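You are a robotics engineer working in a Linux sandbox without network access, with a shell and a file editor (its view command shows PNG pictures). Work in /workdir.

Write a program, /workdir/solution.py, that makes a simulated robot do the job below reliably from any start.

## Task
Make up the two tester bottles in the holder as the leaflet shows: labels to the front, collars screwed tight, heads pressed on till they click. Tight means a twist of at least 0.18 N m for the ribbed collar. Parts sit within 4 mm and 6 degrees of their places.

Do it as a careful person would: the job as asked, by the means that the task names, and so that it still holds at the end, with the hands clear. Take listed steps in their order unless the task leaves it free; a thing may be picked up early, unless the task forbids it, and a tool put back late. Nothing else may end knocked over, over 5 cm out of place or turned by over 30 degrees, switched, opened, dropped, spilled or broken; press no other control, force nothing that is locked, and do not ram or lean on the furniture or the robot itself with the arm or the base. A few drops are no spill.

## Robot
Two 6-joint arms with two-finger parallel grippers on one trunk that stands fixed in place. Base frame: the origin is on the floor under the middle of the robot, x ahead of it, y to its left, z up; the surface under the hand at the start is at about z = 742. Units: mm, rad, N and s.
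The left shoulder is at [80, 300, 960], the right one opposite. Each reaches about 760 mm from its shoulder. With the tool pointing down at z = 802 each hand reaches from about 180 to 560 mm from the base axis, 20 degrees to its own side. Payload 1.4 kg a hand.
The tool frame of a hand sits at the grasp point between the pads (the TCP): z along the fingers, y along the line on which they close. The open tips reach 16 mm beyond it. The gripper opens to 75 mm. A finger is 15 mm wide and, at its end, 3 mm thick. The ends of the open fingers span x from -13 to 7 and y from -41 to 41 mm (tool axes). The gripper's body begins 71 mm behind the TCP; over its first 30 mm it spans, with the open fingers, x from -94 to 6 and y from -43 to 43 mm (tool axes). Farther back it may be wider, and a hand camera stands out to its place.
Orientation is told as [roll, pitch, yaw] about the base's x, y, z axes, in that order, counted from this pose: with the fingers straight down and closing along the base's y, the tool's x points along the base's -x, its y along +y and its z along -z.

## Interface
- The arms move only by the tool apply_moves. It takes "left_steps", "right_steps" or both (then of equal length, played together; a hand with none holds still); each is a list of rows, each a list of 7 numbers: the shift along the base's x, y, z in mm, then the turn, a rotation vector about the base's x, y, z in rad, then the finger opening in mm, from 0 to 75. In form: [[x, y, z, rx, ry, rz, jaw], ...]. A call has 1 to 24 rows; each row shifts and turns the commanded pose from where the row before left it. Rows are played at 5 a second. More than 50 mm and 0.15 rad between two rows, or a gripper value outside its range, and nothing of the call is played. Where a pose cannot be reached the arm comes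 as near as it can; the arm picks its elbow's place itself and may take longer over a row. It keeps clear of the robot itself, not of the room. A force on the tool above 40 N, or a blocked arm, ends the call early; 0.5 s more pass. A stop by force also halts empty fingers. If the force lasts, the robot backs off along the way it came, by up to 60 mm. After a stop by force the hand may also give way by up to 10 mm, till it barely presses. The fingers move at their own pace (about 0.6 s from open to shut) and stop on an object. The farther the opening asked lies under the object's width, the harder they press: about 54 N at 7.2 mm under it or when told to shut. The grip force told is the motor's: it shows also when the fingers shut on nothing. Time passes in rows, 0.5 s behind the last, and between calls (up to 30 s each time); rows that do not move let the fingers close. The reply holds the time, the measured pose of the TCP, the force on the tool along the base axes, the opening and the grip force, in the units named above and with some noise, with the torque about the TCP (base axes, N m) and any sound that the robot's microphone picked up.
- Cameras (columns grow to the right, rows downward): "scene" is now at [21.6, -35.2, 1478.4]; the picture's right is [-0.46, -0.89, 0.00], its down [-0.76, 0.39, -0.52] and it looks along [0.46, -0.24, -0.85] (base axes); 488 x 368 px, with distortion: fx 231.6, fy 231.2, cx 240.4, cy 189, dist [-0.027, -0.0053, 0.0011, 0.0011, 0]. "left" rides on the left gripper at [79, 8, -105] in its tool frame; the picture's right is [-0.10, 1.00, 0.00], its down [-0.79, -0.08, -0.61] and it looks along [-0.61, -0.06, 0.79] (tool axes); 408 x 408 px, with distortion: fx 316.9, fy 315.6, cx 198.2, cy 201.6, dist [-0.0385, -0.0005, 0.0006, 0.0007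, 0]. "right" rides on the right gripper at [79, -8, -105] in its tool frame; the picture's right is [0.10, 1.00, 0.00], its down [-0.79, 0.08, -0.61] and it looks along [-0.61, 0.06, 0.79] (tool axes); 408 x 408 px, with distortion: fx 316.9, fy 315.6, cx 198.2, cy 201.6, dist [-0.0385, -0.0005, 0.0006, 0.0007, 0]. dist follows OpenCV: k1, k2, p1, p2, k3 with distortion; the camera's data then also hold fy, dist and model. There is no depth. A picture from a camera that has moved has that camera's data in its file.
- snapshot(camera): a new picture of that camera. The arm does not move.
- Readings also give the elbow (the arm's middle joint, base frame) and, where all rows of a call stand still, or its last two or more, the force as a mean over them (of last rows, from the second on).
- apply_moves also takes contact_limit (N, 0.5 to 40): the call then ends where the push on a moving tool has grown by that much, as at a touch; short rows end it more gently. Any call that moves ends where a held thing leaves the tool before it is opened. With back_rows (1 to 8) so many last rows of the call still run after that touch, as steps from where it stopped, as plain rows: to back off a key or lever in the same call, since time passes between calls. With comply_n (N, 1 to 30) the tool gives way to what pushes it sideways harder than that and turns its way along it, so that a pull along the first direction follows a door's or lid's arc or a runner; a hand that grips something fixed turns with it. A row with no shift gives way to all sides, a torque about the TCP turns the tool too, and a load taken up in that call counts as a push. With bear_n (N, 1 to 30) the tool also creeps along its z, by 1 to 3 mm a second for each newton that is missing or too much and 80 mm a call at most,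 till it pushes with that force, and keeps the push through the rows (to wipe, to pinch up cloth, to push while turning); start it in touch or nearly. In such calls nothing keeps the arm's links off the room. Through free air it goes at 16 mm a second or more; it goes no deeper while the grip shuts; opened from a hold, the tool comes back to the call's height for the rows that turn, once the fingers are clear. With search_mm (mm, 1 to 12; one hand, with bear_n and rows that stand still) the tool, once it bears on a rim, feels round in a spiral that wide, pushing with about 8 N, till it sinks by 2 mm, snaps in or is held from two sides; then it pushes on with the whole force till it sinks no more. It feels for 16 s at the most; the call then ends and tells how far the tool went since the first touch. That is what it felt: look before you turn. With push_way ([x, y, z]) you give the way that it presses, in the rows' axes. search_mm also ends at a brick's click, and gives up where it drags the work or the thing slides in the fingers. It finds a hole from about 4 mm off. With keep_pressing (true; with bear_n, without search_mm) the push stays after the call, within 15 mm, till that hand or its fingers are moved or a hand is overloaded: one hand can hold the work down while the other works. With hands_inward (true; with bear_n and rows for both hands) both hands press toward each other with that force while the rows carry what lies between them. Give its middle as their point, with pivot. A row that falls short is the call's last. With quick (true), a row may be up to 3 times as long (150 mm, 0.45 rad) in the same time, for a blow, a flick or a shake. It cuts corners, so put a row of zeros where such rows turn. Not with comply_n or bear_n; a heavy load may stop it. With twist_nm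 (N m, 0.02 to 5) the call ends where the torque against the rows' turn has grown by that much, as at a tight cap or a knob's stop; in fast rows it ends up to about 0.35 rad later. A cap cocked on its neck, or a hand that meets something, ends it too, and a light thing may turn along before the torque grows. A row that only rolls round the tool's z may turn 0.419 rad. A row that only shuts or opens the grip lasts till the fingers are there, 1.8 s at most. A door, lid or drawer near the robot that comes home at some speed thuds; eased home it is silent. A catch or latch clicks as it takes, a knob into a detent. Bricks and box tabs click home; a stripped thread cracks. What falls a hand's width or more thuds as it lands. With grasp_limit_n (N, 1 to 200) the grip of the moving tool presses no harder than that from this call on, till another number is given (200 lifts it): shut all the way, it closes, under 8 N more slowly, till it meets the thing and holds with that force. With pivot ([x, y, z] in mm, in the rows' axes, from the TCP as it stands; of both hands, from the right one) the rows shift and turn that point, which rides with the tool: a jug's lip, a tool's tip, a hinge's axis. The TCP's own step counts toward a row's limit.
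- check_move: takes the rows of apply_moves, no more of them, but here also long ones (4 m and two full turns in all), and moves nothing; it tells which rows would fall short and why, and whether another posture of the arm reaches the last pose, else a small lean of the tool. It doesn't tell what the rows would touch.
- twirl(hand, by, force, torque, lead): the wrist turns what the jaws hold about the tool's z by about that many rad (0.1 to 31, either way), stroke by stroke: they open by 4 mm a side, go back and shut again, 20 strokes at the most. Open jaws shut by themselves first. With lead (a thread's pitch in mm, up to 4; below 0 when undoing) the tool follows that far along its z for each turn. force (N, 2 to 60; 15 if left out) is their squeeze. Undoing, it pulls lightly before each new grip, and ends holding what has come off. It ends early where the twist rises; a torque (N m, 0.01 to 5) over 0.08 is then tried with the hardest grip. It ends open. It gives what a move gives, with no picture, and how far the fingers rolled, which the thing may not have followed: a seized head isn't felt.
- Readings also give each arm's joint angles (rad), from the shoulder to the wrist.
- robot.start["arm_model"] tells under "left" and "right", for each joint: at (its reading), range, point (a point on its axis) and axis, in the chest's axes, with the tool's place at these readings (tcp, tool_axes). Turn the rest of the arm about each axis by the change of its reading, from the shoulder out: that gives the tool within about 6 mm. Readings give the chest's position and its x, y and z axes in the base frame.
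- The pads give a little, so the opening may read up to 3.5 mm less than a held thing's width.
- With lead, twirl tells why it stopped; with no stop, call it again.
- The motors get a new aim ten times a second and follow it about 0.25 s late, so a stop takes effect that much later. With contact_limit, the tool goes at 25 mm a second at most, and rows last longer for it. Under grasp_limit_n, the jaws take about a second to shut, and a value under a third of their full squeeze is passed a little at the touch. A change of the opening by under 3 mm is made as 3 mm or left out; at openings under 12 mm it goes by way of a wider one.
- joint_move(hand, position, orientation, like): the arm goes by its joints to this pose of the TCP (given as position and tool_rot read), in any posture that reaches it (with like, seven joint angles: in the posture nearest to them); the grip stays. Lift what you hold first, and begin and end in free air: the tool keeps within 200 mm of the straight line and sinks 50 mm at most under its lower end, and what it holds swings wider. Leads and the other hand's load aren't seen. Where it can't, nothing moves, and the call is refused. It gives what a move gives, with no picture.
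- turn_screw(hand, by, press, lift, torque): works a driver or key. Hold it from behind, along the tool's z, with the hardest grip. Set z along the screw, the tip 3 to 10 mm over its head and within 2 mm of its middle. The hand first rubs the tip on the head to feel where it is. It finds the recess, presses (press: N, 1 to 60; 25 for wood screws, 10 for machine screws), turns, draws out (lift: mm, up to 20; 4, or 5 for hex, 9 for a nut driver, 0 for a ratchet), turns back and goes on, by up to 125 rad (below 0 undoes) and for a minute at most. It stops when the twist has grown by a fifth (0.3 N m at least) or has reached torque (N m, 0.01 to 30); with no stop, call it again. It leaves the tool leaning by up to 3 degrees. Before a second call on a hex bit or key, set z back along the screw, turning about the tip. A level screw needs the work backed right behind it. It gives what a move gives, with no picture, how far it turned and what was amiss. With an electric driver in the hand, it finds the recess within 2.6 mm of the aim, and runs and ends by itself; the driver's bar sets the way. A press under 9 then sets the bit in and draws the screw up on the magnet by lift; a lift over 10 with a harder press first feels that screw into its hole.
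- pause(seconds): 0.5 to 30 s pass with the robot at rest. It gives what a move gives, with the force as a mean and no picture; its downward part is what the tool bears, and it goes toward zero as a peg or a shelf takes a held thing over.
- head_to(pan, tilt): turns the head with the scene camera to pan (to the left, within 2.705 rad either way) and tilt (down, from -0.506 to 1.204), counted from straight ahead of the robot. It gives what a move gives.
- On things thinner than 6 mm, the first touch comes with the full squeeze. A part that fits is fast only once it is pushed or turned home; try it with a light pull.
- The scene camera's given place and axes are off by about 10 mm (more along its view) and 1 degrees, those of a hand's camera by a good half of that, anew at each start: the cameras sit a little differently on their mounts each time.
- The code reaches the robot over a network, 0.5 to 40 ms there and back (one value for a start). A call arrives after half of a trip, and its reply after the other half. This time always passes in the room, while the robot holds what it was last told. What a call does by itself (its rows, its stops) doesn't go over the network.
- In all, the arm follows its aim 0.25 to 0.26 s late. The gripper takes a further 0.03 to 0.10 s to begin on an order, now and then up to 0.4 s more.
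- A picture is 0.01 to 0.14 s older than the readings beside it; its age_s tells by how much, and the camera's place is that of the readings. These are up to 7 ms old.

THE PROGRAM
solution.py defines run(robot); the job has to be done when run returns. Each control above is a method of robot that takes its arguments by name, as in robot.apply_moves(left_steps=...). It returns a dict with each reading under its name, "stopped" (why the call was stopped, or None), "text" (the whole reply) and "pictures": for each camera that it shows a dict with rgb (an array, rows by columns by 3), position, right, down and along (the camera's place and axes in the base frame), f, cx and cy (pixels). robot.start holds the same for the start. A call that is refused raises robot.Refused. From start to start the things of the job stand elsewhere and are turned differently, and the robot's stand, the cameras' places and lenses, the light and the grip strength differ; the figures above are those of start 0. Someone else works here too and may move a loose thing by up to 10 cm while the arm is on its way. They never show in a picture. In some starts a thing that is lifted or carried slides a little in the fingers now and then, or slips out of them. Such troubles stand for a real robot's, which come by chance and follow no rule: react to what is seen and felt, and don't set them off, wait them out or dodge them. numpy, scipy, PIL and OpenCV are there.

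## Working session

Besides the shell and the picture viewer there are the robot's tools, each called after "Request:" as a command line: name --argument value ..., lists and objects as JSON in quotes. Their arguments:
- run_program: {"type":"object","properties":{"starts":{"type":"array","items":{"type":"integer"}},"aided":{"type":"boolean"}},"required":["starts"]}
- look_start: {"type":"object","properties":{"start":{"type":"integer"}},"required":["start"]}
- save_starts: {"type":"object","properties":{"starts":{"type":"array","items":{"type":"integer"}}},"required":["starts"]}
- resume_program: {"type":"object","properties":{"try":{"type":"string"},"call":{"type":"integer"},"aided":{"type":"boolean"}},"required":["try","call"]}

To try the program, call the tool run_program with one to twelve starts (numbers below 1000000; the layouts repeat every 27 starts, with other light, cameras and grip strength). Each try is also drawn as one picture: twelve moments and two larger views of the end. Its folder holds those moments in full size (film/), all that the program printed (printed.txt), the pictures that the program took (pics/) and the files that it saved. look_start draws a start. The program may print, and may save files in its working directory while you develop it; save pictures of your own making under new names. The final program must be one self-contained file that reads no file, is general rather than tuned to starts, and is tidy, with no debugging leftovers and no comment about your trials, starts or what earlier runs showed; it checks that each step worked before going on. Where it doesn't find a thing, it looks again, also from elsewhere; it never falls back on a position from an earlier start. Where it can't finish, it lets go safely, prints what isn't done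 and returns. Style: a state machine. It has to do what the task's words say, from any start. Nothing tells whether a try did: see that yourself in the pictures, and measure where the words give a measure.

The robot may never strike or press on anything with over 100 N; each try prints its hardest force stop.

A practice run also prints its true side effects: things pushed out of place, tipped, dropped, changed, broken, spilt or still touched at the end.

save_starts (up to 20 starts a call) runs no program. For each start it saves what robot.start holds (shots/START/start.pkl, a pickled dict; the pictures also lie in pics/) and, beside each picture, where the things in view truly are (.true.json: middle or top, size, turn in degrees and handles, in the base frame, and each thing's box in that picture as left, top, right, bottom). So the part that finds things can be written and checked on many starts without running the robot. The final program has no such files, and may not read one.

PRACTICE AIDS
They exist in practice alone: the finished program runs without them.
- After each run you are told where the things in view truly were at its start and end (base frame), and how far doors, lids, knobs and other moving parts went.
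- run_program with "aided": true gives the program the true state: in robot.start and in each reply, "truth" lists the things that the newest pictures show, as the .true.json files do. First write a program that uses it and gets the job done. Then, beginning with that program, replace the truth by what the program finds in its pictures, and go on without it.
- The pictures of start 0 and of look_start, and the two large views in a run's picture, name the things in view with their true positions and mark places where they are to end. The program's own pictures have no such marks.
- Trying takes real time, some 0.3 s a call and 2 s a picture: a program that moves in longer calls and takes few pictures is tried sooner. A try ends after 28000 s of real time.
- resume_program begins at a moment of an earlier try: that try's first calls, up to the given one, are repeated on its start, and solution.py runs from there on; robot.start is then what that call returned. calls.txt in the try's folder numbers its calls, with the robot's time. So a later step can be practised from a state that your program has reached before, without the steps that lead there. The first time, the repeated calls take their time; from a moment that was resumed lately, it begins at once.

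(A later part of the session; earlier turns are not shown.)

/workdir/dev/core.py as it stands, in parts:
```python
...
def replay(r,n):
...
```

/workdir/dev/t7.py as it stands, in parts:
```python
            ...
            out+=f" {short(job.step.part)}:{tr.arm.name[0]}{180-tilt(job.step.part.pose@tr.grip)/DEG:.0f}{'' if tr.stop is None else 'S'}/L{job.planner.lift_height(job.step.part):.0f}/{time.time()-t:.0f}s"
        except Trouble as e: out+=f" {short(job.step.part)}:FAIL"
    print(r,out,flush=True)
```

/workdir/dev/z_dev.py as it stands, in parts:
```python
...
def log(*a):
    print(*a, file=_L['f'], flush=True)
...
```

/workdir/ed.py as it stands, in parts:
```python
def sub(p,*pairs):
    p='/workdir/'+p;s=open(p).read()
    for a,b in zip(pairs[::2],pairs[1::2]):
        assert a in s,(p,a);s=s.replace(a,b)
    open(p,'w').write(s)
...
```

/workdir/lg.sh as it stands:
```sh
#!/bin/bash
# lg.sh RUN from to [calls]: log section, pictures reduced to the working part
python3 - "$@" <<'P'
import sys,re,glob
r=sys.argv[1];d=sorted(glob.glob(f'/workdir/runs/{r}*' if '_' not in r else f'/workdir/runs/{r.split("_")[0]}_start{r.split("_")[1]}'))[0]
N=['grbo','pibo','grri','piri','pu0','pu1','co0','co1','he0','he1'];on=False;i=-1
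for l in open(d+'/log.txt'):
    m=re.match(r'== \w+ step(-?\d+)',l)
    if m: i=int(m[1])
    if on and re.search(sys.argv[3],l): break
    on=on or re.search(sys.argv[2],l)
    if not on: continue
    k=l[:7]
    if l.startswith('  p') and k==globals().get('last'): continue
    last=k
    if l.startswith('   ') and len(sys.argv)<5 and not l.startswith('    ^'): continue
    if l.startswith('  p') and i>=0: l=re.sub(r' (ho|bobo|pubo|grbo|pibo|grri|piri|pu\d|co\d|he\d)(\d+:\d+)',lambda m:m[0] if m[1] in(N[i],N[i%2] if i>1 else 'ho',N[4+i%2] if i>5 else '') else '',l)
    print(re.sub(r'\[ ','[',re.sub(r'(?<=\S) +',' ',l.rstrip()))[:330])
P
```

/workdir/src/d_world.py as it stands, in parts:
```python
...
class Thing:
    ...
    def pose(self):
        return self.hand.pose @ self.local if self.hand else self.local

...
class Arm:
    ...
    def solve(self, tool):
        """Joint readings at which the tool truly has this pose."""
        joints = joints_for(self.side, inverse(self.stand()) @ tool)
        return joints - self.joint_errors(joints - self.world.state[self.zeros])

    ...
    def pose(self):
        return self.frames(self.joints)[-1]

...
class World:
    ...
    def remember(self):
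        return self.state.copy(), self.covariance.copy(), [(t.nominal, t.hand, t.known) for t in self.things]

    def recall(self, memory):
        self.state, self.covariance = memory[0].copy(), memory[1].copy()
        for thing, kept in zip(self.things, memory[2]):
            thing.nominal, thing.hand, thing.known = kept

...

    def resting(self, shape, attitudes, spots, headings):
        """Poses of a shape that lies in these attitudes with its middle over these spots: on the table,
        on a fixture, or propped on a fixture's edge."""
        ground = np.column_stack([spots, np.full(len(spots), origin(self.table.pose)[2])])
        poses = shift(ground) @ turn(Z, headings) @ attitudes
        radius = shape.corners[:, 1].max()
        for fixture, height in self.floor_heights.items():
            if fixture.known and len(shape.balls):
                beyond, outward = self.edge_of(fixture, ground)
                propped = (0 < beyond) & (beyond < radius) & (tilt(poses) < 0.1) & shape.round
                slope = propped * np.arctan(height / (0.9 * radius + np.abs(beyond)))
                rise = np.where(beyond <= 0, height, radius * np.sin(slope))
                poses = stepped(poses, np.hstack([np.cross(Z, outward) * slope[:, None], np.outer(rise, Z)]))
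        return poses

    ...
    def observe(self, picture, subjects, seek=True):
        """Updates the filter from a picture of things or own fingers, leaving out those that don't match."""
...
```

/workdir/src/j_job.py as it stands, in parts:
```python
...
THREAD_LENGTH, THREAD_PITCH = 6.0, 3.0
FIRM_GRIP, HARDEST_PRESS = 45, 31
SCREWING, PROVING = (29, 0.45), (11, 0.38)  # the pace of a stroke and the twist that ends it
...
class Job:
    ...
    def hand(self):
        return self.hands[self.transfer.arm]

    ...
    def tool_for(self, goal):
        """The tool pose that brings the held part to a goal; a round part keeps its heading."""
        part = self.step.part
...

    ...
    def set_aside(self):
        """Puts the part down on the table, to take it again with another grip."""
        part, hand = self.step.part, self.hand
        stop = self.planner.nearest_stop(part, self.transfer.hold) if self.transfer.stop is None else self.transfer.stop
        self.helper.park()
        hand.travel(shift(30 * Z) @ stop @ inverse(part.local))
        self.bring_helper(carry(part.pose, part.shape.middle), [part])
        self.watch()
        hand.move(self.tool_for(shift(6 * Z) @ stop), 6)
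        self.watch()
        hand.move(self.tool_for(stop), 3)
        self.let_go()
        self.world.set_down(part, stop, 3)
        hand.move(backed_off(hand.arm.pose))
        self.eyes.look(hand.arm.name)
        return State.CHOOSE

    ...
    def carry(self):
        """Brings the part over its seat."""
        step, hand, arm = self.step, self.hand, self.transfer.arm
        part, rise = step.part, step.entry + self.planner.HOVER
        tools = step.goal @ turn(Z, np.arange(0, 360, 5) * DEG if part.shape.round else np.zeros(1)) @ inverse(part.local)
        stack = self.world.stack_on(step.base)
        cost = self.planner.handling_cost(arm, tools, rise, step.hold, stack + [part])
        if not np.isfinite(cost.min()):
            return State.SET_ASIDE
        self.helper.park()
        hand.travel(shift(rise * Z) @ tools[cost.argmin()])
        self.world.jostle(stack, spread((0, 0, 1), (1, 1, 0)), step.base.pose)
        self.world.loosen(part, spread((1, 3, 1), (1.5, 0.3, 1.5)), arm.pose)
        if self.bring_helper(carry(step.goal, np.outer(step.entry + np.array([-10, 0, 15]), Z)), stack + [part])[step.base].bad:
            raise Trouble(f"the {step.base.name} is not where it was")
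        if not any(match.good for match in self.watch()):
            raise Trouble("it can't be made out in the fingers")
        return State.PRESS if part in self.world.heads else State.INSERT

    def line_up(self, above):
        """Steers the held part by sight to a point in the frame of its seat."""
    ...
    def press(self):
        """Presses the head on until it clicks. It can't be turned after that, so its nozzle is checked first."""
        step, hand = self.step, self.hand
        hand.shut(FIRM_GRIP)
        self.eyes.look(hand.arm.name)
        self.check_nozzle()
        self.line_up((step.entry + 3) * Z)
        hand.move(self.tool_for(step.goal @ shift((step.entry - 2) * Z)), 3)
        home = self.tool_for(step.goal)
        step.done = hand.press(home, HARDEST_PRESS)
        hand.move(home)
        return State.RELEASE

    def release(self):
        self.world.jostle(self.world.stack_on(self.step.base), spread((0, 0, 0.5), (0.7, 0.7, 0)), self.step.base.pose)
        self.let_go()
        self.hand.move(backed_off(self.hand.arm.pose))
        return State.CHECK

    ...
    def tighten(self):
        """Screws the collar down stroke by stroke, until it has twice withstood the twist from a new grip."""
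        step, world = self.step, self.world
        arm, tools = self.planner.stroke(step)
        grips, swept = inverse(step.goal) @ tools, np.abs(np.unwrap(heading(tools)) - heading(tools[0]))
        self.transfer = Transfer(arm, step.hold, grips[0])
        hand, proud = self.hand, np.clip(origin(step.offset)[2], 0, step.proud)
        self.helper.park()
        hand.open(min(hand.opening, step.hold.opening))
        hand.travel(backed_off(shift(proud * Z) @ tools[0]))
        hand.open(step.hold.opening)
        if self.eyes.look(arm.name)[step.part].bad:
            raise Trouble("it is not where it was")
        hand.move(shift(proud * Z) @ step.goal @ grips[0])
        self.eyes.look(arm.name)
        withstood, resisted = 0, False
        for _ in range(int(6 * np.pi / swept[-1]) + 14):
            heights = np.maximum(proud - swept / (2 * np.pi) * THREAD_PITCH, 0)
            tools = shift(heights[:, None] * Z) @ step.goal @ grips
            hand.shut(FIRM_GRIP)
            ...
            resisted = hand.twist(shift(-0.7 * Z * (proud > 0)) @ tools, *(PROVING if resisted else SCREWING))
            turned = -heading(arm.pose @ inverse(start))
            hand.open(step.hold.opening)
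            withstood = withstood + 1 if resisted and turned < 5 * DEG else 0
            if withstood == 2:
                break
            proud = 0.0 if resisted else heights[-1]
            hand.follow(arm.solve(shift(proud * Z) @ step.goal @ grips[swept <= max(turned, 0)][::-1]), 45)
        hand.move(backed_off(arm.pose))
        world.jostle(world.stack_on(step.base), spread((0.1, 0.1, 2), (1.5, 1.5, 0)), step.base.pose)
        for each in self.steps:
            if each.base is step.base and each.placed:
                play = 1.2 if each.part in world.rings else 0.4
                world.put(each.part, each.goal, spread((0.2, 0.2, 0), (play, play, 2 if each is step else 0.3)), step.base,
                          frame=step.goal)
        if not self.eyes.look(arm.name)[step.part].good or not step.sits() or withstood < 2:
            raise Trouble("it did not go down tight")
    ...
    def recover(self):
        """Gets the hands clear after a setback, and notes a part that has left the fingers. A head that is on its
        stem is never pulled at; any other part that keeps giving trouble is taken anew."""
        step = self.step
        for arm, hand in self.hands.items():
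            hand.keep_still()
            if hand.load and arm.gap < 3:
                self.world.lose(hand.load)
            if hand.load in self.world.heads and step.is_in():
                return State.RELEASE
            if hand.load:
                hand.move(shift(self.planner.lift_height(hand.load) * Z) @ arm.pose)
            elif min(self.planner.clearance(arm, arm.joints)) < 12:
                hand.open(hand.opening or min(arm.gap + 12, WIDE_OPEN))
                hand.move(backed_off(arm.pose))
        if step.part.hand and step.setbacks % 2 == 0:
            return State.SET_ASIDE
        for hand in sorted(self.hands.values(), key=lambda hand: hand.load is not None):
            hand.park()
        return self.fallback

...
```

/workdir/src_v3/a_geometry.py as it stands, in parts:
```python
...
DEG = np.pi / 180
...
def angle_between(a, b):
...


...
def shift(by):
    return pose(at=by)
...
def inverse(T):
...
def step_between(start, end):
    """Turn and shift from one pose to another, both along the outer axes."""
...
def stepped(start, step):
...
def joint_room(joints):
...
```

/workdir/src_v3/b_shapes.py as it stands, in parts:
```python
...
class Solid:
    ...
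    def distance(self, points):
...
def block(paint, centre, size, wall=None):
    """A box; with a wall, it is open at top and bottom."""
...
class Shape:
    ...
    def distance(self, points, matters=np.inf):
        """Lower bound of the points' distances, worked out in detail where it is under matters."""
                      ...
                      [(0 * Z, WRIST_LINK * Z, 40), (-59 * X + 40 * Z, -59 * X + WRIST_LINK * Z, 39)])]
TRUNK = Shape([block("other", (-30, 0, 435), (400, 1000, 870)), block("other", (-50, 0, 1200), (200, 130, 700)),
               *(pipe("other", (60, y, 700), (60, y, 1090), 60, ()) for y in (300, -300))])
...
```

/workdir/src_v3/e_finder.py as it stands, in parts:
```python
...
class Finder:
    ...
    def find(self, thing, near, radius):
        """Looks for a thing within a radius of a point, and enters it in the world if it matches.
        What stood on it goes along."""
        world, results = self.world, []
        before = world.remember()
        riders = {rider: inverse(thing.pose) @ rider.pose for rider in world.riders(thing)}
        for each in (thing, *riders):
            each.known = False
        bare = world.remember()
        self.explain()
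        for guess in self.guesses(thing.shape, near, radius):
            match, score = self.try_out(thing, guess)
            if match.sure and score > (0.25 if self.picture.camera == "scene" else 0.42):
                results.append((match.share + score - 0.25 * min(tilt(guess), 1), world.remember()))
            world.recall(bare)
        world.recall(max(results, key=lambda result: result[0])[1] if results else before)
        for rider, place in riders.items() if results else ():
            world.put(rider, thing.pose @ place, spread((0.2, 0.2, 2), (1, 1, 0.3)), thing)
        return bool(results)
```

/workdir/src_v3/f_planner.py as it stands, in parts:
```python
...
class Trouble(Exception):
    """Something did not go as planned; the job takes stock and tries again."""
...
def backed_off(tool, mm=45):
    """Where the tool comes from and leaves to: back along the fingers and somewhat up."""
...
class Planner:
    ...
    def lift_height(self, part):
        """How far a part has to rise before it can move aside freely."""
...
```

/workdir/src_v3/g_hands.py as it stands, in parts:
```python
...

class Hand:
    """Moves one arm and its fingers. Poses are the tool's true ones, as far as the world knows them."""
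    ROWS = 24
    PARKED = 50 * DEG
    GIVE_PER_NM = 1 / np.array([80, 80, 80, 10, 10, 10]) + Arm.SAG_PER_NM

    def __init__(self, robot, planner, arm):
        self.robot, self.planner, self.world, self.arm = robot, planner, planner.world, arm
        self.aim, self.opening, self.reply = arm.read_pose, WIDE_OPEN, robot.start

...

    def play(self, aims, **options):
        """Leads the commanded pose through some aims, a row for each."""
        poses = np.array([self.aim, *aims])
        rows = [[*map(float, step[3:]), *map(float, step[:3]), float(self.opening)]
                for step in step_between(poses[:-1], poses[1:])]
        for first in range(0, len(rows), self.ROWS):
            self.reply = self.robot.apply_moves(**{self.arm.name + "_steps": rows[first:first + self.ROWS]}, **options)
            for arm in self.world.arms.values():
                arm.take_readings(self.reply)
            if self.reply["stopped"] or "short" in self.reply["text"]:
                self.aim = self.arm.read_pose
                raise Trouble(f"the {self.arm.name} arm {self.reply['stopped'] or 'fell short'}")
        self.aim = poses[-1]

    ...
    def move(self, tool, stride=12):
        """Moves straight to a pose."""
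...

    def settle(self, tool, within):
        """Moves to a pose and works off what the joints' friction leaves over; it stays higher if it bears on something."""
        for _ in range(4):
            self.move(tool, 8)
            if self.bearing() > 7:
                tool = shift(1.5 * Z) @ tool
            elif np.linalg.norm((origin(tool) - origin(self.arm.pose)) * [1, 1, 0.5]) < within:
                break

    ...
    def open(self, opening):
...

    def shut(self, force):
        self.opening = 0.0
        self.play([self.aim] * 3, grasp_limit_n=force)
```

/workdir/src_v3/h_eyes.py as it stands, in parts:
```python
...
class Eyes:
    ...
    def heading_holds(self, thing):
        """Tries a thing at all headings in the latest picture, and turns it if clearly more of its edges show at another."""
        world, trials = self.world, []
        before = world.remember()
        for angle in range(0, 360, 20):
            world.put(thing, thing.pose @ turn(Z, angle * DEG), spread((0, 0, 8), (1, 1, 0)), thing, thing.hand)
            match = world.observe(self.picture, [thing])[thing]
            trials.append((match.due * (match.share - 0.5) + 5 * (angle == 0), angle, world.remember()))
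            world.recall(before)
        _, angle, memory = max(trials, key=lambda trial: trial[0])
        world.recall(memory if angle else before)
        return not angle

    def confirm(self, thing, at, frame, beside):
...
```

```bash
cd /workdir && ./lg.sh 029_0 'PICK step8' 'RECOVER step8' | cut -c1-190 | head -50
```

```text
== PICK step8 head call550 cpu106
== RAKE step8 head call550 cpu109
  p226 r he096:90 T[3.9 -3.8 10.8] T[3.7 -2.9 11.2]
  p227 r he0111:90 T[3.9 -3.8 10.8] T[3.7 -2.9 11.2]
  p228 r he0125:89 T[3.9 -3.8 10.8] T[3.7 -2.9 11.3]
  p229 r he0130:87 T[4. -3.7 10.8] T[3.8 -2.9 11.3]
== LOCATE step8 head call561 cpu120
  p230 r
  find he0 True [318.7 -478.9 761.2] h-17 t0 ([297.0, -470.0, 760.0], -105.0, 15)
== PICK step8 head call564 cpu123
  p231 r he0107:74 T[11.3 -5.3 12.2]/15 T[4.1 -2.8 11.2]
  p232 r he0120:72 T[11.6 -5.3 12.2]/15 T[4.2 -2.8 11.2]
  p233 r he0124:65 T[11.8 -5.3 12.2]/15 T[4.3 -2.8 11.2]
== CHOOSE step8 head call573 cpu124
  p234 s grbo48:75 pu011:90 he015:47 inhand[-0.8 0. 5.6] a[-19.5 0. ] T[10.9 -4.2 13. ]/15 T[4.3 -2.8 11.1]
== CARRY step8 head call574 cpu125
  p235 l grbo127:80 pu042:70 he072:92 seat[-2. 0.6 25.6] ax[-15.3 -3.3] yaw1.1 btilt0.3 inhand[2.1 0.3 1.9] a[-5. -5.8] T[4.3 -2.1 10.7]/16 T[4.2 -3.4 11. ]
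  p236 r grbo125:94 pu037:79 he0134:80 seat[-2.5 0.5 25.2] ax[-14.9 -1.7] yaw2.8 btilt0.2 inhand[2.9 -0.1 2.1] a[-5.3 -4.1] T[3.8 -2. 10.9]/16 T[4.3 -2.9 11.6]
  p237 l grbo127:81 pu042:64 he072:89 seat[-2.4 0.5 25.3] ax[-15.2 -2. ] yaw2.9 btilt0.3 inhand[2.8 -0.1 2.1] a[-5. -4.4] T[3.9 -2. 10.8]/16 T[4.3 -2.9 11.4]
== PRESS step8 head call579 cpu127
  p238 r grbo126:93 pu038:75 he0133:82 seat[-2.2 0.4 25.4] ax[-15.1 -1.7] yaw2.6 btilt0.3 inhand[2.8 -0.1 2.1] a[-5.1 -4. ] T[4. -2. 11.3]/16 T[4.2 -2.9 11.8]
  p239 r grbo177:88 pu031:89 he0137:79 seat[1.6 -1. 13.2] ax[-0.1 0.8] yaw-0.1 btilt0.2 inhand[2.8 -0.2 2.3] a[-5.1 -3.3] T[3.8 -2. 11.4]/2 T[4.1 -2.6 12.2]
  p240 l grbo128:79 pu042:67 he066:95 seat[1.6 -1. 13.3] ax[-0.4 0.5] yaw-0.0 btilt0.2 inhand[2.8 -0.2 2.3] a[-4.8 -3.6] T[3.9 -2. 11.3]/2 T[4.1 -2.7 12.1]
  p241 r grbo177:88 pu026:85 he0135:80 seat[0.3 0.6 12.7] ax[0.3 0.4] yaw0.1 btilt0.1 inhand[2.6 -0.1 2.6] a[-4.9 -3.2] T[4.3 -2.4 12. ]/1 T[4.2 -2.7 12.2]
  p242 l grbo128:79 pu038:62 he065:90 seat[0.1 0.7 13.2] ax[0.2 0.1] yaw0.2 btilt0.2 inhand[2.8 -0.2 2.1] a[-4.9 -3.5] T[4.1 -2.2 12.3]/1 T[4.2 -2.7 12. ]
== RELEASE step8 head call596 cpu131
!! Trouble the right arm is at the end of its reach
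```

```bash
cd /workdir && ./lg.sh 029_26 'PICK step8' 'PICK step9' | cut -c1-170 | head -70; python3 tab.py | cut -c1-200
```

```text
== PICK step8 head call494 cpu85
  p186 r he089:90 T[1.2 8.1 -0.4] T[-6.6 12.4 0.2]
  p187 r he095:87 T[1.6 8. -0.3] T[-6.5 12.5 0.3]
  p188 r he092:90 T[1.8 8. -0.2] T[-6.4 12.6 0.4]
== CHOOSE step8 head call503 cpu89
  p189 s grbo43:73 pu012:70 he02:100 inhand[-1.2 -0. 6. ] a[-28.4 0. ] T[0.8 8. 0.4] T[-6.4 12.6 0.3]
== SET_ASIDE step8 head call504 cpu90
  p190 l grbo18:92 he041:78 inhand[-0.2 -0.2 3.2] a[-28.6 1.5] T[-7.8 10.4 1.4]/1 T[-6.3 12.6 0.5]
  p191 r he089:78 inhand[-0.3 0.1 4.4] a[-28.9 -0. ] T[-7.4 10.4 0.4]/1 T[-6.3 12.8 0.5]
  p192 l grbo19:91 he044:73 inhand[-0.1 0.1 4.1] a[-28.7 0.1] T[-7.4 10.2 0.7]/1 T[-6.4 12.7 0.5]
  p193 r he089:78 inhand[-0.4 0.1 4.5] a[-28.9 -0.4] T[-7.7 10.6 1. ] T[-6.4 12.8 0.5]
  p194 l grbo5:24 he039:89 inhand[-0.2 0.1 4.3] a[-28.9 -0.5] T[-7.8 10.4 1.3] T[-6.4 12.8 0.6]
  p195 r he088:84 T[-7.1 11.6 -0.4] T[-6.4 12.7 0.6]
== CHOOSE step8 head call517 cpu92
  p196 s he011:82 T[-7.1 11.6 -0.4] T[-6.3 12.7 0.6]
  find pubo False [404. -369. 750.3] h-13 t0 ([404.0, -380.0, 834.0], -104.0, 0)
== PICK step8 head call518 cpu92
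  p197 l grbo97:99 he0103:70 T[-7.6 9.1 -0.4] T[-6.3 12.8 0.6]
  p198 l grbo51:95 he0107:66 T[-7.6 8.8 -0.4] T[-6.3 12.8 0.5]
  p199 l grbo38:88 he0111:63 T[-7.5 8.7 -0.4] T[-6.3 12.8 0.5]
== CHOOSE step8 head call528 cpu95
  p200 s grbo36:67 pu012:70 inhand[-2.3 0. 6.1] a[-36.8 -0. ] T[-6.3 9.1 0.1] T[-6.2 12.7 0.5]
== CARRY step8 head call529 cpu95
  p201 r grbo168:90 pu041:94 he064:82 seat[-1.9 0.3 22.6] ax[-0.1 2.4] yaw0.8 btilt0.0 inhand[-2.5 0. 5.1] a[-36.3 2.5] T[-5.1 11.8 1. ] T[-6. 12.4 0.5]
  p202 l grbo10:91 pu068:75 he0111:85 seat[-2. -0.2 22.2] ax[-0.1 0.9] yaw-0.1 btilt0.0 inhand[-2.2 0.1 6. ] a[-36.7 0.8] T[-5.4 11. 0.8] T[-6.1 12.3 0.7]
  p203 r grbo169:90 pu041:95 he062:83 seat[-2.3 -0.2 22.4] ax[-0. 1.2] yaw-0.1 btilt0.0 inhand[-2.1 0.1 5.8] a[-36.6 1.1] T[-5.7 11.2 0.9] T[-6.1 12.3 0.5]
== PRESS step8 head call535 cpu96
  p204 l grbo10:94 pu069:73 he0111:83 seat[-2.3 -0.1 22.3] ax[-0. 0.8] yaw-0.2 btilt0.0 inhand[-2.1 0.1 5.8] a[-36.7 0.8] T[-5.7 11.2 1.1] T[-6.1 12.3 0.7]
!! Trouble its nozzle points another way than it seemed
== RECOVER step8 head call537 cpu98
== CHOOSE step8 head call543 cpu98
  p205 s grbo43:73 pu012:81 he09:60 inhand[-2.5 0.2 6.2] a[-36.7 0.5] T[-14.9 10.7 -0.2]/25 T[-6. 12.4 0.7]
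== CARRY step8 head call544 cpu98
  p206 r grbo166:90 pu042:98 he057:81 seat[0.6 1.1 21.8] ax[0. 0.8] yaw-0.1 btilt0.0 inhand[-1.9 -0.2 5.1] a[-36.5 1.3] T[-5.7 11.7 1.4]/1 T[-6.1 12.4 0.6]
  p207 l grbo12:91 pu070:80 he0111:82 seat[0.5 1.1 21.7] ax[0.4 0.1] yaw-1.0 btilt0.0 inhand[-1.9 0.1 5.7] a[-36.8 0.6] T[-5.7 11.8 1.4]/1 T[-6.1 12.4 0.7]
  p208 r grbo166:90 pu042:99 he058:80 seat[0.7 1.1 21.7] ax[0.3 0.3] yaw-1.0 btilt0.0 inhand[-2. 0.2 5.7] a[-36.7 0.8] T[-5.6 11.8 1.3]/1 T[-6.1 12.4 0.6]
== PRESS step8 head call550 cpu99
  p209 l grbo12:87 pu070:80 he0109:83 seat[0.7 1.1 21.6] ax[0.4 0.1] yaw-1.1 btilt0.0 inhand[-2. 0.1 5.8] a[-36.8 0.6] T[-5.6 11.7 1.4]/1 T[-6.1 12.4 0.7]
!! Trouble its nozzle points another way than it seemed
== RECOVER step8 head call552 cpu101
== SET_ASIDE step8 head call555 cpu101
  p210 r grbo9:100 he040:80 inhand[-2.2 0. 5.9] a[-36.8 0.6] T[-4.2 8.6 0.6]/1 T[-6.2 12.4 0.7]
  p211 l he0110:66 inhand[-2.1 -0. 5.8] a[-36.9 0.8] T[-5.1 8.4 0.6]/1 T[-6.1 12.4 0.5]
  p212 r grbo9:100 he039:76 inhand[-2. -0.1 5.6] a[-37. 0.9] T[-5.3 8.6 0.7]/1 T[-6. 12.4 0.5]
  p213 l he0110:67 inhand[-2.2 -0.1 5.4] a[-36. 2.8] T[-5. 8.5 1. ]/1 T[-6.1 12.4 0.5]
  p214 r grbo3:100 he036:19 inhand[-2.2 -0.1 5.4] a[-36. 2.8] T[-5. 8.5 0.9]/1 T[-6.1 12.4 0.4]
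  p215 l he099:74 T[-4.7 9.3 0.3] T[-6.1 12.4 0.4]
== CHOOSE step8 head call568 cpu103
  p216 s grbo39:78 pu011:78 T[-4.7 9.2 0.2] T[-5.8 12.4 0.3]
== PICK step8 head call569 cpu104
  p217 l he0105:75 T[-5.1 9.5 0.1] T[-5.8 12.4 0.3]
  p218 l he0114:70 T[-5.1 9.3 0.1] T[-5.8 12.4 0.3]
  p219 l he0116:60 T[-5. 9.3 0.1] T[-5.8 12.4 0.3]
== CHOOSE step8 head call578 cpu106
  p220 s grbo41:70 pu012:69 inhand[-0.2 0. 5.3] a[-37. 0.] T[-5.1 9.3 0.7] T[-5.6 12.4 0.2]
== CARRY step8 head call579 cpu106
  p221 r grbo21:74 pu036:92 he076:88 seat[2.7 -2.7 23.7] ax[-1.1 2.9] yaw1.1 btilt0.1 inhand[-1.3 -0.1 5.7] a[-36.3 2.9] T[-5.8 11.6 0.8] T[-6.3 12.1 0.3]
  p222 l grbo6:77 pu073:87 he0111:85 seat[2.9 -2.2 23.4] ax[-0.4 1.8] yaw-0.1 btilt0.1 inhand[-1. 0.1 6.1] a[-36.9 1.7] T[-5.6 12.3 0.7] T[-6.5 12.2 0.4]
  p223 r grbo23:69 pu036:94 he076:86 seat[2.6 -2.2 23.6] ax[-0.6 2.1] yaw0.1 btilt0.1 inhand[-1. 0.2 6. ] a[-36.8 2.1] T[-5.6 12.4 1. ] T[-6.3 12.3 0.5]
== PRESS step8 head call584 cpu107
  p224 l grbo5:88 pu073:89 he0111:85 seat[1.9 -1.7 21.8] ax[-0.3 1.7] yaw0.1 btilt0.1 inhand[-1. 0.1 6. ] a[-36.8 1.8] T[-5.2 12. 1.3] T[-6.3 12.2 0.5]
!! Trouble its nozzle points another way than it seemed
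== RECOVER step8 head call586 cpu109
== CHOOSE step8 head call592 cpu109
  p225 s grbo42:73 pu012:83 he09:58 inhand[-1.2 0.1 6.3] a[-36.8 1.6] T[-16. 10.5 0.6]/25 T[-6.3 12.3 0.5]
== CARRY step8 head call593 cpu109
  p226 r grbo44:78 pu032:94 he074:86 seat[-2.1 0.5 25. ] ax[-0.2 0.8] yaw-0.9 btilt0.1 inhand[-0.9 -0.1 5.5] a[-36.5 2.5] T[-5.4 12.5 0.6]/2 T[-6.3 11.8 0.6]
  p227 l grbo7:100 pu070:82 he0112:85 seat[-1.7 -0.3 24.9] ax[0.2 0.1] yaw-1.2 btilt0.1 inhand[-1.1 0.1 6.2] a[-36.8 1.7] T[-5.3 12.1 0.5]/2 T[-6.4 12.2 0.6]
  p228 r grbo44:82 pu032:94 he074:86 seat[-2.1 -0.4 25. ] ax[0.1 0.3] yaw-1.2 btilt0.1 inhand[-0.9 0.1 6. ] a[-36.7 1.9] T[-5.5 12.1 0.9]/2 T[-6.2 12.3 0.9]
== PRESS step8 head call599 cpu110
0 H [ 395. -207.] 742.0 -14.0 L [ 307.  299. 1031.] R [ 254. -300. 1030.] 231.6 316.9
     bobo(27,244,4|0) boho(-2,-0,26|0) grbo(87,212,88|131) grneri(-66,275,11|5/16) pibo(67,295,88|0) pineri(-66,168,11|-144/15) pu(78,-220,113|0) pu(78,-290,113|0) puhe(-23,-279,19|0) puhe(-22,-330,19
1 H [467.  -3.] 747.0 -12.0 L [ 309.  301. 1033.] R [ 246. -474. 1034.] 250.3 316.9
     bobo(39,242,4|-5) boho(0,0,26|0) grbo(74,189,88|-5) grneri(-49,255,12|15/19) pibo(83,288,88|-5) pineri(10,227,14|121) pu(79,-219,113|0) pu(78,-290,113|0) puhe(-22,-278,19|0) puhe(-23,-329,19|0) r
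2 H [427. -94.] 738.0 -10.0 L [ 308.  300. 1026.] R [ 299. -316. 1026.] 262.8 316.9
     bobo(24,230,4|3) boho(0,-0,26|0) grbo(67,182,88|3) grneri(-42,242,14|25) pibo(78,315,88|-74) pineri(-46,165,14|-63) pu(78,-220,113|0) pu(78,-290,113|0) puhe(-1,-293,17|178/19) puhe(-24,-329,19|0)
3 H [445. -88.] 749.0 0.0 L [400. 300. 885.] R [ 399. -301.  884.] 258.3 316.9
     bobo(28,237,4|0) boho(-2,5,26|1) grbo(68,187,88|0) grneri(12,247,14|-114) pibo(68,287,88|0) pineri(-30,181,14|89) pu(78,-220,113|0) puhe(-23,-278,19|0) puhe(-24,-328,19|0) rico(-10,-176,18|0) ric
4 H [437.  63.] 742.0 -2.0 L [ 246.  482. 1028.] R [ 399. -300.  884.] 266.6 316.9
     bobo(22,245,4|5) boho(1,0,26|0) grbo(74,172,88|-6) grneri(145,317,6|82) pibo(57,298,88|5) pineri(-1,320,14|79) pu(79,-219,112|0) pu(78,-289,112|0) puhe(-22,-279,19|0) puhe(-22,-329,19|0) rico(9,-
5 H [ 421. -175.] 748.0 -9.0 L [398. 301. 885.] R [ 399. -299.  884.] 256.5 316.9
     bobo(27,245,4|0) boho(-1,0,26|0) grbo(67,195,88|0) pibo(66,295,88|0) pineri(-61,279,12|-113/20) pu(78,-220,113|0) pu(78,-290,113|0) puhe(-23,-280,19|0) puhe(-22,-329,19|0) rico(-11,-177,18|0) ric
6 H [480. -51.] 745.0 -14.0 L [ 307.  300. 1032.] R [ 226. -491. 1031.] 265.3 316.9
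     bobo(18,235,4|-2) grbo(57,183,88|-2) grneri(-66,302,12|178/23) pibo(60,283,88|-2) pineri(8,244,14|-4) pu(78,-219,113|0) pu(78,-289,113|0) puhe(-23,-279,19|0) puhe(-23,-329,19|0) rico(-21,-181,18|
7 H [ 399. -197.] 734.0 -14.0 L [ 306.  300. 1022.] R [ 280. -422. 1022.] 273.3 316.9
     bobo(40,247,4|-6) boho(-1,0,26|0) grbo(74,193,88|-6) grneri(-37,315,13|122/25) pibo(85,293,88|-6) pineri(-1,180,14|30) pu(78,-220,113|0) pu(78,-290,113|0) puhe(-9,-281,19|21) puhe(-23,-329,19|0) 
8 H [458. -90.] 740.0 -4.0 L [ 308.  300. 1028.] R [ 293. -264. 1028.] 211.4 316.9
     bobo(15,246,4|2) boho(-7,0,26|2) grbo(70,194,88|18) grneri(-68,260,13|8/27) pibo(53,297,88|2) pineri(-68,188,12|-92/22) pu(78,-220,112|0) puhe(-22,-279,19|0) puhe(-23,-329,19|0) rico(4,-175,18|11
9 H [467.  39.] 744.0 -2.0 L [ 262.  458. 1031.] R [ 258. -463. 1030.] 260.4 316.9
     bobo(34,245,4|0) grbo(53,190,88|110) grneri(15,320,14|8) pibo(74,295,88|0) pineri(143,168,6|-41) pu(78,-220,113|0) pu(77,-290,113|0) puhe(-23,-278,19|0) puhe(-23,-328,19|0) rico(10,-168,18|-67) r
10 H [415. 180.] 743.0 15.0 L [ 200.  519. 1032.] R [ 400. -301.  884.] 213.3 316.9
     bobo(18,244,4|-4) grbo(54,191,88|-4) grneri(-5,288,14|-31) pibo(73,281,88|-87) pineri(141,204,6|-63) pu(79,-220,113|0) pu(79,-290,113|0) puhe(-23,-278,19|0) puhe(-23,-329,19|0) rico(-9,-177,18|0)
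11 H [455. -30.] 733.0 6.0 L [ 283.  430. 1019.] R [ 233. -490. 1021.] 254.7 316.9
     bobo(23,260,4|0) grbo(51,182,88|132) pibo(46,259,88|63) pineri(-44,180,14|54) pu(78,-221,112|0) pu(79,-290,112|0) puhe(-23,-280,19|0) puhe(16,-328,19|145) rico(-9,-177,18|0) rico(-10,-230,18|0)
12 H [420. 118.] 736.0 17.0 L [ 311.  243. 1024.] R [ 400. -300.  884.] 227.5 316.9
     bobo(103,240,4|-15) boho(33,2,26|-6) grbo(128,181,88|-15) grneri(10,247,11|88/17) pibo(176,306,88|-22) pineri(83,224,14|-22) pu(78,-220,113|0) pu(78,-290,113|0) puhe(-23,-278,19|0) puhe(-23,-329,
13 H [434.  24.] 733.0 10.0 L [ 262.   78. 1021.] R [ 260. -466. 1021.] 238.2 316.9
     bobo(22,244,4|-4) boho(-1,0,26|0) grbo(58,191,88|-4) grneri(-14,311,14|41) pibo(78,274,88|-1) pineri(-6,235,14|59) pu(78,-220,113|0) pu(79,-290,113|0) puhe(-23,-279,19|0) puhe(-23,-329,19|0) rico
14 H [431.  56.] 738.0 9.0 L [ 251.  469. 1025.] R [ 267. -451. 1023.] 245.6 316.9
     bobo(33,244,4|7) grbo(79,199,88|7) grneri(-19,320,14|-20) pibo(86,290,88|-88) pineri(20,195,14|-142) pu(79,-220,112|0) pu(78,-291,112|0) puhe(0,-271,19|-4) puhe(-23,-329,19|0) rico(-9,-177,18|0) 
15 H [ 501. -124.] 746.0 -6.0 L [ 307.  300. 1033.] R [ 205. -516. 1033.] 244.1 316.9
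     bobo(35,239,4|-7) grbo(69,186,88|-7) grneri(-66,291,6|152) pibo(66,303,88|-55) pineri(-22,235,14|72) pu(78,-220,113|0) pu(78,-290,113|0) puhe(-23,-280,19|0) puhe(-23,-329,19|0) rico(-24,-153,18|-
16 H [ 413. -117.] 739.0 -11.0 L [ 308.  300. 1028.] R [ 289. -269. 1028.] 250.7 316.9
     bobo(34,245,4|0) boho(2,0,26|0) grbo(59,176,88|94) grneri(-56,315,11|157/17) pibo(74,294,88|0) pineri(-7,205,14|0) pu(78,-220,113|0) pu(79,-290,113|0) puhe(-22,-278,19|0) puhe(-23,-328,19|0) rico
17 H [454. -90.] 736.0 2.0 L [ 308.  299. 1025.] R [ 289. -269. 1024.] 269.8 316.9
     bobo(47,248,4|-2) boho(9,4,26|-2) grbo(95,173,88|8) grneri(155,293,6|-4) pibo(87,296,88|-2) pineri(-50,225,11|-102/14) pu(78,-220,113|0) pu(78,-290,113|0) puhe(-23,-279,19|0) puhe(-23,-329,19|0) 
18 H [520.  20.] 746.0 -3.0 L [399. 302. 885.] R [ 399. -301.  885.] 216.4 316.9
     bobo(30,247,4|-2) boho(1,-0,26|0) grbo(68,196,88|-2) grneri(-8,331,14|-170) pibo(71,296,88|-2) pineri(4,178,14|150) pu(78,-220,113|0) pu(78,-291,113|0) puhe(-23,-279,19|0) puhe(-23,-329,19|0) ric
19 no pump board ['green bottle', 'green neck ring', 'pump', 'pink bottle', 'pink neck ring', 'pump', 'ribbed collar', 'pump head', 'ribbed collar', 'pump head', 'bottle board']
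20 H [439. -40.] 740.0 -10.0 L [ 307.  299. 1029.] R [ 312. -241. 1029.] 220.7 316.9
     bobo(30,258,4|3) boho(1,-0,26|0) grbo(72,196,88|-31) grneri(-38,308,14|-20) pibo(84,306,88|-59) pineri(-45,200,14|-74) pu(78,-220,113|0) pu(78,-290,113|0) puhe(-24,-279,19|0) puhe(-24,-329,19|0) 
21 H [433.  99.] 747.0 3.0 L [399. 299. 885.] R [ 399. -301.  884.] 227.1 316.9
     bobo(31,246,4|0) boho(0,-0,26|0) grbo(71,195,88|0) grneri(6,303,14|54) pibo(78,334,88|-33) pineri(-5,175,14|148) pu(78,-219,113|0) pu(78,-290,113|0) puhe(-23,-278,19|0) puhe(-23,-328,19|0) rico(-
22 H [ 474. -123.] 742.0 -13.0 L [ 308.  299. 1030.] R [ 321. -229. 1030.] 244.1 316.9
     bobo(28,244,4|0) boho(-1,-0,26|0) grbo(49,189,88|-93) grneri(-59,289,12|173/22) pibo(52,279,88|-120) pineri(-48,232,14|-94) pu(77,-220,113|0) pu(78,-290,113|0) puhe(-23,-280,19|0) puhe(-23,-330,1
23 H [437. 118.] 731.0 13.0 L [ 308.  247. 1020.] R [ 399. -300.  884.] 224.6 316.9
     bobo(22,238,4|-7) boho(2,-0,26|0) grbo(55,183,88|-7) grneri(-41,335,12|147/21) pibo(59,323,88|-164) pineri(52,244,14|81) pu(78,-220,113|0) pu(77,-290,113|0) puhe(-23,-279,19|0) puhe(-23,-329,19|0
24 no pump board ['green bottle', 'green neck ring', 'pump', 'pink bottle', 'pink neck ring', 'pump', 'ribbed collar', 'pump head', 'ribbed collar', 'pump head', 'bottle board', 'bottle holder']
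25 H [512.  35.] 744.0 1.0 L [ 260.  460. 1030.] R [ 399. -300.  884.] 261.2 316.9
     bobo(7,245,4|-8) boho(1,-0,26|0) grbo(26,190,88|92) grneri(-5,324,14|-167) pibo(54,290,88|-8) pineri(-54,207,14|115) pu(79,-221,112|0) pu(78,-291,112|0) puhe(-22,-279,19|0) puhe(-23,-329,19|0) ri
26 H [ 437. -125.] 750.0 -14.0 L [400. 300. 885.] R [ 234. -606.  885.] 211.6 316.9
     bobo(30,245,4|0) boho(0,0,26|0) grbo(70,195,88|0) grneri(-63,283,10|-173/15) pibo(72,309,88|71) pineri(-32,218,14|-67) pu(78,-219,112|0) pu(78,-289,112|0) puhe(-24,-279,19|0) puhe(-21,-350,19|165
27 H [ 395. -207.] 735.0 -14.0 L [ 307.  299. 1023.] R [ 271. -287. 1023.] 216.2 316.9
     bobo(27,244,4|0) boho(-2,-0,26|0) grbo(87,212,88|131) grneri(-66,275,10|5/16) pibo(67,295,88|0) pineri(-66,168,10|-144/15) pu(78,-220,112|0) pu(78,-290,112|0) puhe(-23,-279,19|0) puhe(-22,-330,19
28 H [467.  -3.] 743.0 -12.0 L [ 274.  445. 1029.] R [ 294. -161. 1032.] 215.5 316.9
     boho(0,0,26|0) grbo(74,189,88|-5) grneri(-49,255,12|15/19) pibo(83,288,88|-5) pineri(10,227,14|121) pu(79,-219,113|0) puhe(-22,-278,19|0) puhe(-23,-329,19|0) rico(-11,-144,17|81/29) rico(-9,-229,
29 H [427. -94.] 747.0 -10.0 L [ 308.  300. 1033.] R [ 200. -515. 1034.] 223.6 316.9
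     bobo(24,230,4|3) grbo(67,182,88|3) grneri(-42,242,14|25) pibo(78,315,88|-74) pineri(-46,165,14|-63) pu(78,-220,113|0) pu(78,-290,113|0) puhe(-1,-293,17|178/19) puhe(-24,-329,19|0) rico(-10,-177,1
54 H [ 395. -207.] 746.0 -14.0 L [ 307.  300. 1033.] R [ 272. -286. 1034.] 239.2 316.9
     bobo(27,244,4|0) boho(-1,-1,26|0) grbo(87,212,88|131) grneri(-66,275,10|5/16) pibo(67,295,88|0) pineri(-66,168,10|-144/15) pu(78,-220,112|0) pu(78,-290,112|0) puhe(-23,-279,19|0) puhe(-22,-330,19
55 H [468.  -3.] 733.0 -12.0 L [ 273.  445. 1019.] R [ 298. -154. 1022.] 265.0 316.9
     boho(-1,0,26|0) grbo(73,189,88|-5) grneri(-50,255,12|15/19) pibo(82,288,88|-5) pineri(9,227,14|121) pu(78,-219,113|0) pu(77,-290,113|0) puhe(-23,-279,19|0) puhe(-24,-329,19|0) rico(-12,-144,17|81
```

```bash
cd /workdir && python3 - <<'E'
from ed import *
sub('src/b_shapes.py','block("other", (-30, 0, 435), (400, 1000, 870))','block("other", (-38, 0, 433), (400, 880, 866))')
sub('src/h_eyes.py','''            trials.append((match.due * (match.share - 0.5) + 5 * (angle == 0), angle, world.remember()))
            world.recall(before)
        _, angle, memory = max(trials, key=lambda trial: trial[0])
        world.recall(memory if angle else before)
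        return not angle
''','''            holds = angle_between(thing.pose[:3, 0], front) < 12 * DEG
            trials.append((match.due * (match.share - 0.5) + 5 * holds, holds, world.remember()))
            world.recall(before)
        _, holds, memory = max(trials, key=lambda trial: trial[0])
        world.recall(before if holds else memory)
        return holds
''','''        before = world.remember()
        for angle in range(0, 360, 20):''','''        before, front = world.remember(), thing.pose[:3, 0]
        for angle in range(0, 360, 20):''')
sub('src/g_hands.py','''    def settle(self, tool, within):''','''    def withdraw(self, tool=None):
        """Backs off, or moves straight to a pose, with the tool turned as much as the arm's reach needs."""
        turns = np.array(sorted(itertools.product(range(-15, 16, 5), repeat=3), key=np.linalg.norm)) * DEG
        ends = stepped(backed_off(self.arm.pose) if tool is None else tool, np.hstack([turns, 0 * turns]))
        self.move(ends[np.argmax(joint_room(self.arm.solve(ends)) > 0.02)])

    def settle(self, tool, within):''',
'''    def play(self, aims, **options):
        """Leads the commanded pose through some aims, a row for each."""
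        poses = np.array([self.aim, *aims])
        rows = [[*map(float, step[3:]), *map(float, step[:3]), float(self.opening)]
                for step in step_between(poses[:-1], poses[1:])]
''','''    def play(self, aims, openings=None, **options):
        """Leads the commanded pose through some aims, a row for each."""
        poses = np.array([self.aim, *aims])
        steps = step_between(poses[:-1], poses[1:])
        rows = np.column_stack([steps[:, 3:], steps[:, :3], openings or [self.opening] * len(steps)]).tolist()
''',
'''    def shut(self, force):''','''    def ease_open(self, opening):
        """Lets go of a firm grip by degrees, without a jolt."""
        self.shut(LIGHT_GRIP)
        self.play([self.aim] * 3, [self.arm.gap + wider for wider in (1, 4, 7)])
        self.open(opening)

    def shut(self, force):''',
'''
class Hand:''','''
LIGHT_GRIP, FIRM_GRIP = 5, 45


class Hand:''')
sub('src/j_job.py','FIRM_GRIP, HARDEST_PRESS = 45, 31','HARDEST_PRESS = 31',
'hand.move(backed_off(hand.arm.pose))','hand.withdraw()','self.hand.move(backed_off(self.hand.arm.pose))','self.hand.withdraw()',
'hand.move(backed_off(arm.pose))','hand.withdraw()',
'hand.move(shift(self.planner.lift_height(hand.load) * Z) @ arm.pose)','hand.withdraw(shift(self.planner.lift_height(hand.load) * Z) @ arm.pose)',
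'''            hand.shut(FIRM_GRIP)
            start = arm.pose''','''            for force in (LIGHT_GRIP, FIRM_GRIP) if resisted else (FIRM_GRIP,):
                hand.shut(force)
            start = arm.pose''',
'''            hand.open(step.hold.opening)
            withstood =''','''            (hand.ease_open if resisted else hand.open)(step.hold.opening)
            withstood =''',
'''until it has twice withstood the twist from a new grip."""''','''until it has twice withstood the twist from a new grip.
        Once it is down, it is gripped and let go gently, as a jolt can loosen it."""''',
'''            raise Trouble("it can't be made out in the fingers")
''','''            raise Trouble("it can't be made out in the fingers")
        if np.linalg.norm(step_between(arm.pose, self.tool_for(step.goal))[:3]) > 14 * DEG:
            raise Trouble("it has turned in the fingers")
''')
sub('src/d_world.py','''    def resting(self, shape''','''    def is_sunk(self, thing):
        """Whether a thing's pose is impossible because it lies well inside a fixture."""
        centres, radii = carry(thing.pose, thing.shape.balls[:, :3]), thing.shape.balls[:, 3]
        return any(fixture.known and np.any(fixture.shape.distance(carry(inverse(fixture.pose), centres)) < radii - 6)
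                   for fixture in self.floor_heights)

    def resting(self, shape''')
sub('src/e_finder.py','else 0.42):','else 0.42) and not world.is_sunk(thing):')
E
cd dev; sed -i 's/except Trouble as e/except AttributeError as e/' t7.py; python3 t7.py 029_0 029_2; python3 - <<'E'
from core import *
for n in (204,209,224):
    job,pic=replay('029_26',n); w=job.world; w.observe(pic,[t for t in w.things[1:] if t.known]); print(job.eyes.heading_holds(job.step.part))
E
cd ..; ./lg.sh 029_2 'PICK step8' 'CARRY step8' | cut -c1-150 | head -60; grep -h -A4 '^== CARRY' runs/029_*/log.txt runs/025_*/log.txt >/dev/null; python3 - <<'E'
import re,glob,numpy as np
A=[]
for f in glob.glob('/workdir/runs/02[579]_*/log.txt'):
    for sec in re.findall(r'== CARRY.*?\n(?===)',open(f).read(),re.S):
        m=re.findall(r' ax\[(.*?)\](?: yaw(\S+))?',sec)
        if m: A.append(np.linalg.norm([*map(float,m[-1][0].split()),float(m[-1][1] or 0)]))
print(len(A),np.sort(A)[-20:].round())
E
```

```text
029_0  grbo:r40/L25/0s grbo:r40/L25/0s grbo:l30S/L25/9s grbo:r30/L25/0s pibo:r40/L25/0s grri:r45/L25/0s piri:r45/L25/0s piri:r20/L25/0s pu0:r50/L165/0s pu1:r50/L165/0s co0:r40/L25/0s co1:r40/L25/0s he0:r30/L25/0s he0:r30/L25/0s
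029_2  grbo:l40/L25/0s pibo:l50/L25/0s grri:l30/L25/0s piri:r30/L25/0s pu0:r50/L165/0s pu1:r50/L165/0s co0:r40/L25/0s co1:r30/L25/0s he0:FAIL he0:r20S/L25/3s he0:FAIL he0:r22S/L25/3s he0:l30/L25/0s he1:r30/L25/0s
True
True
True
== PICK step8 head call457 cpu81
== RAKE step8 head call457 cpu84
  p190 r he078:94 T[-12.3 -6.4 10.7]/19 T[-10.1 -6.7 11.5]
  p191 r he0102:87 T[-12.3 -6.4 10.7]/19 T[-10.1 -6.7 11.5]
  p192 r he0112:84 T[-12.2 -6.5 10.6]/19 T[-10. -6.8 11.4]
  p193 r he0115:89 T[-12.1 -6.5 10.4]/19 T[-10. -6.7 11.2]
== LOCATE step8 head call468 cpu97
  p194 r
  find he0 True [344.3 -383.2 757.1] h166 t0 ([369.0, -380.0, 757.0], 77.0, 0)
== PICK step8 head call471 cpu99
  p195 r he087:87 T[-11.8 -6.3 11.1] T[-10.1 -6.8 11.3]
  p196 r he091:88 T[-11.8 -6.5 11. ] T[-10.1 -6.8 11.3]
  p197 r he093:84 T[-11.7 -6.5 10.9] T[-10.1 -6.8 11.3]
!! Trouble the fingers missed it
== RECOVER step8 head call479 cpu103
== CHOOSE step8 head call484 cpu103
  p198 s grbo52:71 pu013:94 he026:96 T[-11.7 -6.5 10.8] T[-10.1 -6.8 11.2]
== PICK step8 head call485 cpu104
== RAKE step8 head call485 cpu107
  p199 r he0100:52 T[-11.8 -6.5 10.7] T[-10.1 -6.8 11.1]
  p200 r he0118:34 T[-11.8 -6.5 10.6] T[-10.2 -6.9 11. ]
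  p201 r he0115:27 T[-11.8 -6.5 10.7] T[-10.1 -6.9 11.1]
  p202 r he0116:32 T[-11.8 -6.5 10.7] T[-10.1 -6.9 11.2]
== LOCATE step8 head call496 cpu124
  p203 r
  find he0 True [337.4 -380.3 757.1] h174 t19 ([363.0, -378.0, 755.0], 85.0, 19)
== PICK step8 head call499 cpu126
  p204 r he073:92 T[-8.3 -5.2 7.2]/19 T[-10.3 -7. 10.9]
  p205 r he079:82 T[-8.8 -5. 7.8]/19 T[-10.3 -7. 11. ]
  p206 r he078:78 T[-8.6 -5.1 7.5]/19 T[-10.3 -7. 11. ]
== CHOOSE step8 head call511 cpu131
  p207 s grbo52:72 pu013:100 he011:53 inhand[-0.5 0. 5.9] a[-37.1 -0. ] T[-9.1 -3.7 7.7]/20 T[-10.4 -7. 11. ]
== SET_ASIDE step8 head call512 cpu131
  p208 l grbo40:96 he038:88 inhand[-0.2 -0.2 2.8] a[-34.1 -2.3] T[-10.3 -3.9 11.4]/4 T[-10.3 -7. 11. ]
  p209 r grbo23:80 he080:67 inhand[-0.1 0.1 3.1] a[-33.9 1.9] T[-9.7 -3.8 10.8]/4 T[-10.6 -6.7 11.1]
  p210 l grbo40:97 he035:81 inhand[-0.2 0.1 2.6] a[-35.8 3. ] T[-9.3 -4.3 10.7]/4 T[-10.6 -6.8 11.1]
  p211 r he080:72 inhand[-0.4 0.3 2.9] a[-36. 3.3] T[-10. -4.5 10.8]/1 T[-10.5 -6.8 11.1]
  p212 l grbo31:48 he037:76 inhand[-0.2 0.2 2.7] a[-35.6 3.1] T[-10.1 -4.8 11. ]/1 T[-10.5 -6.8 11.1]
  p213 r grbo1:100 he076:84 T[-9.4 -4.1 10.7] T[-10.7 -7.2 11.1]
== CHOOSE step8 head call525 cpu133
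  p214 s grbo4:100 pu08:95 T[-9.4 -4.1 10.7] T[-10.7 -7.2 11.1]
  find pubo False [399.2 -357.2 748.9] h-11 t0 ([409.0, -354.0, 822.0], -99.0, 0)
== PICK step8 head call526 cpu134
  p215 l grbo121:95 he0106:79 T[-9.3 -5.3 10.6] T[-10.4 -6.9 11. ]
  p216 l grbo75:99 he0115:68 T[-9.1 -5.5 10.5] T[-10.4 -6.9 11. ]
  p217 l grbo29:87 he0120:75 T[-9.2 -5.7 10.4] T[-10.4 -6.9 10.9]
== CHOOSE step8 head call539 cpu136
  p218 s grbo16:59 pu014:73 inhand[-1.7 -0. 5.6] a[-28.6 -0. ] T[-9.9 -6.7 11. ] T[-10.4 -7. 10.9]
320 [  4.   4.   4.   4.   4.   4.   4.   5.   5.   5.   5.   5.   6.   6.
   6.   8.   9.  16.  16. 177.]
```

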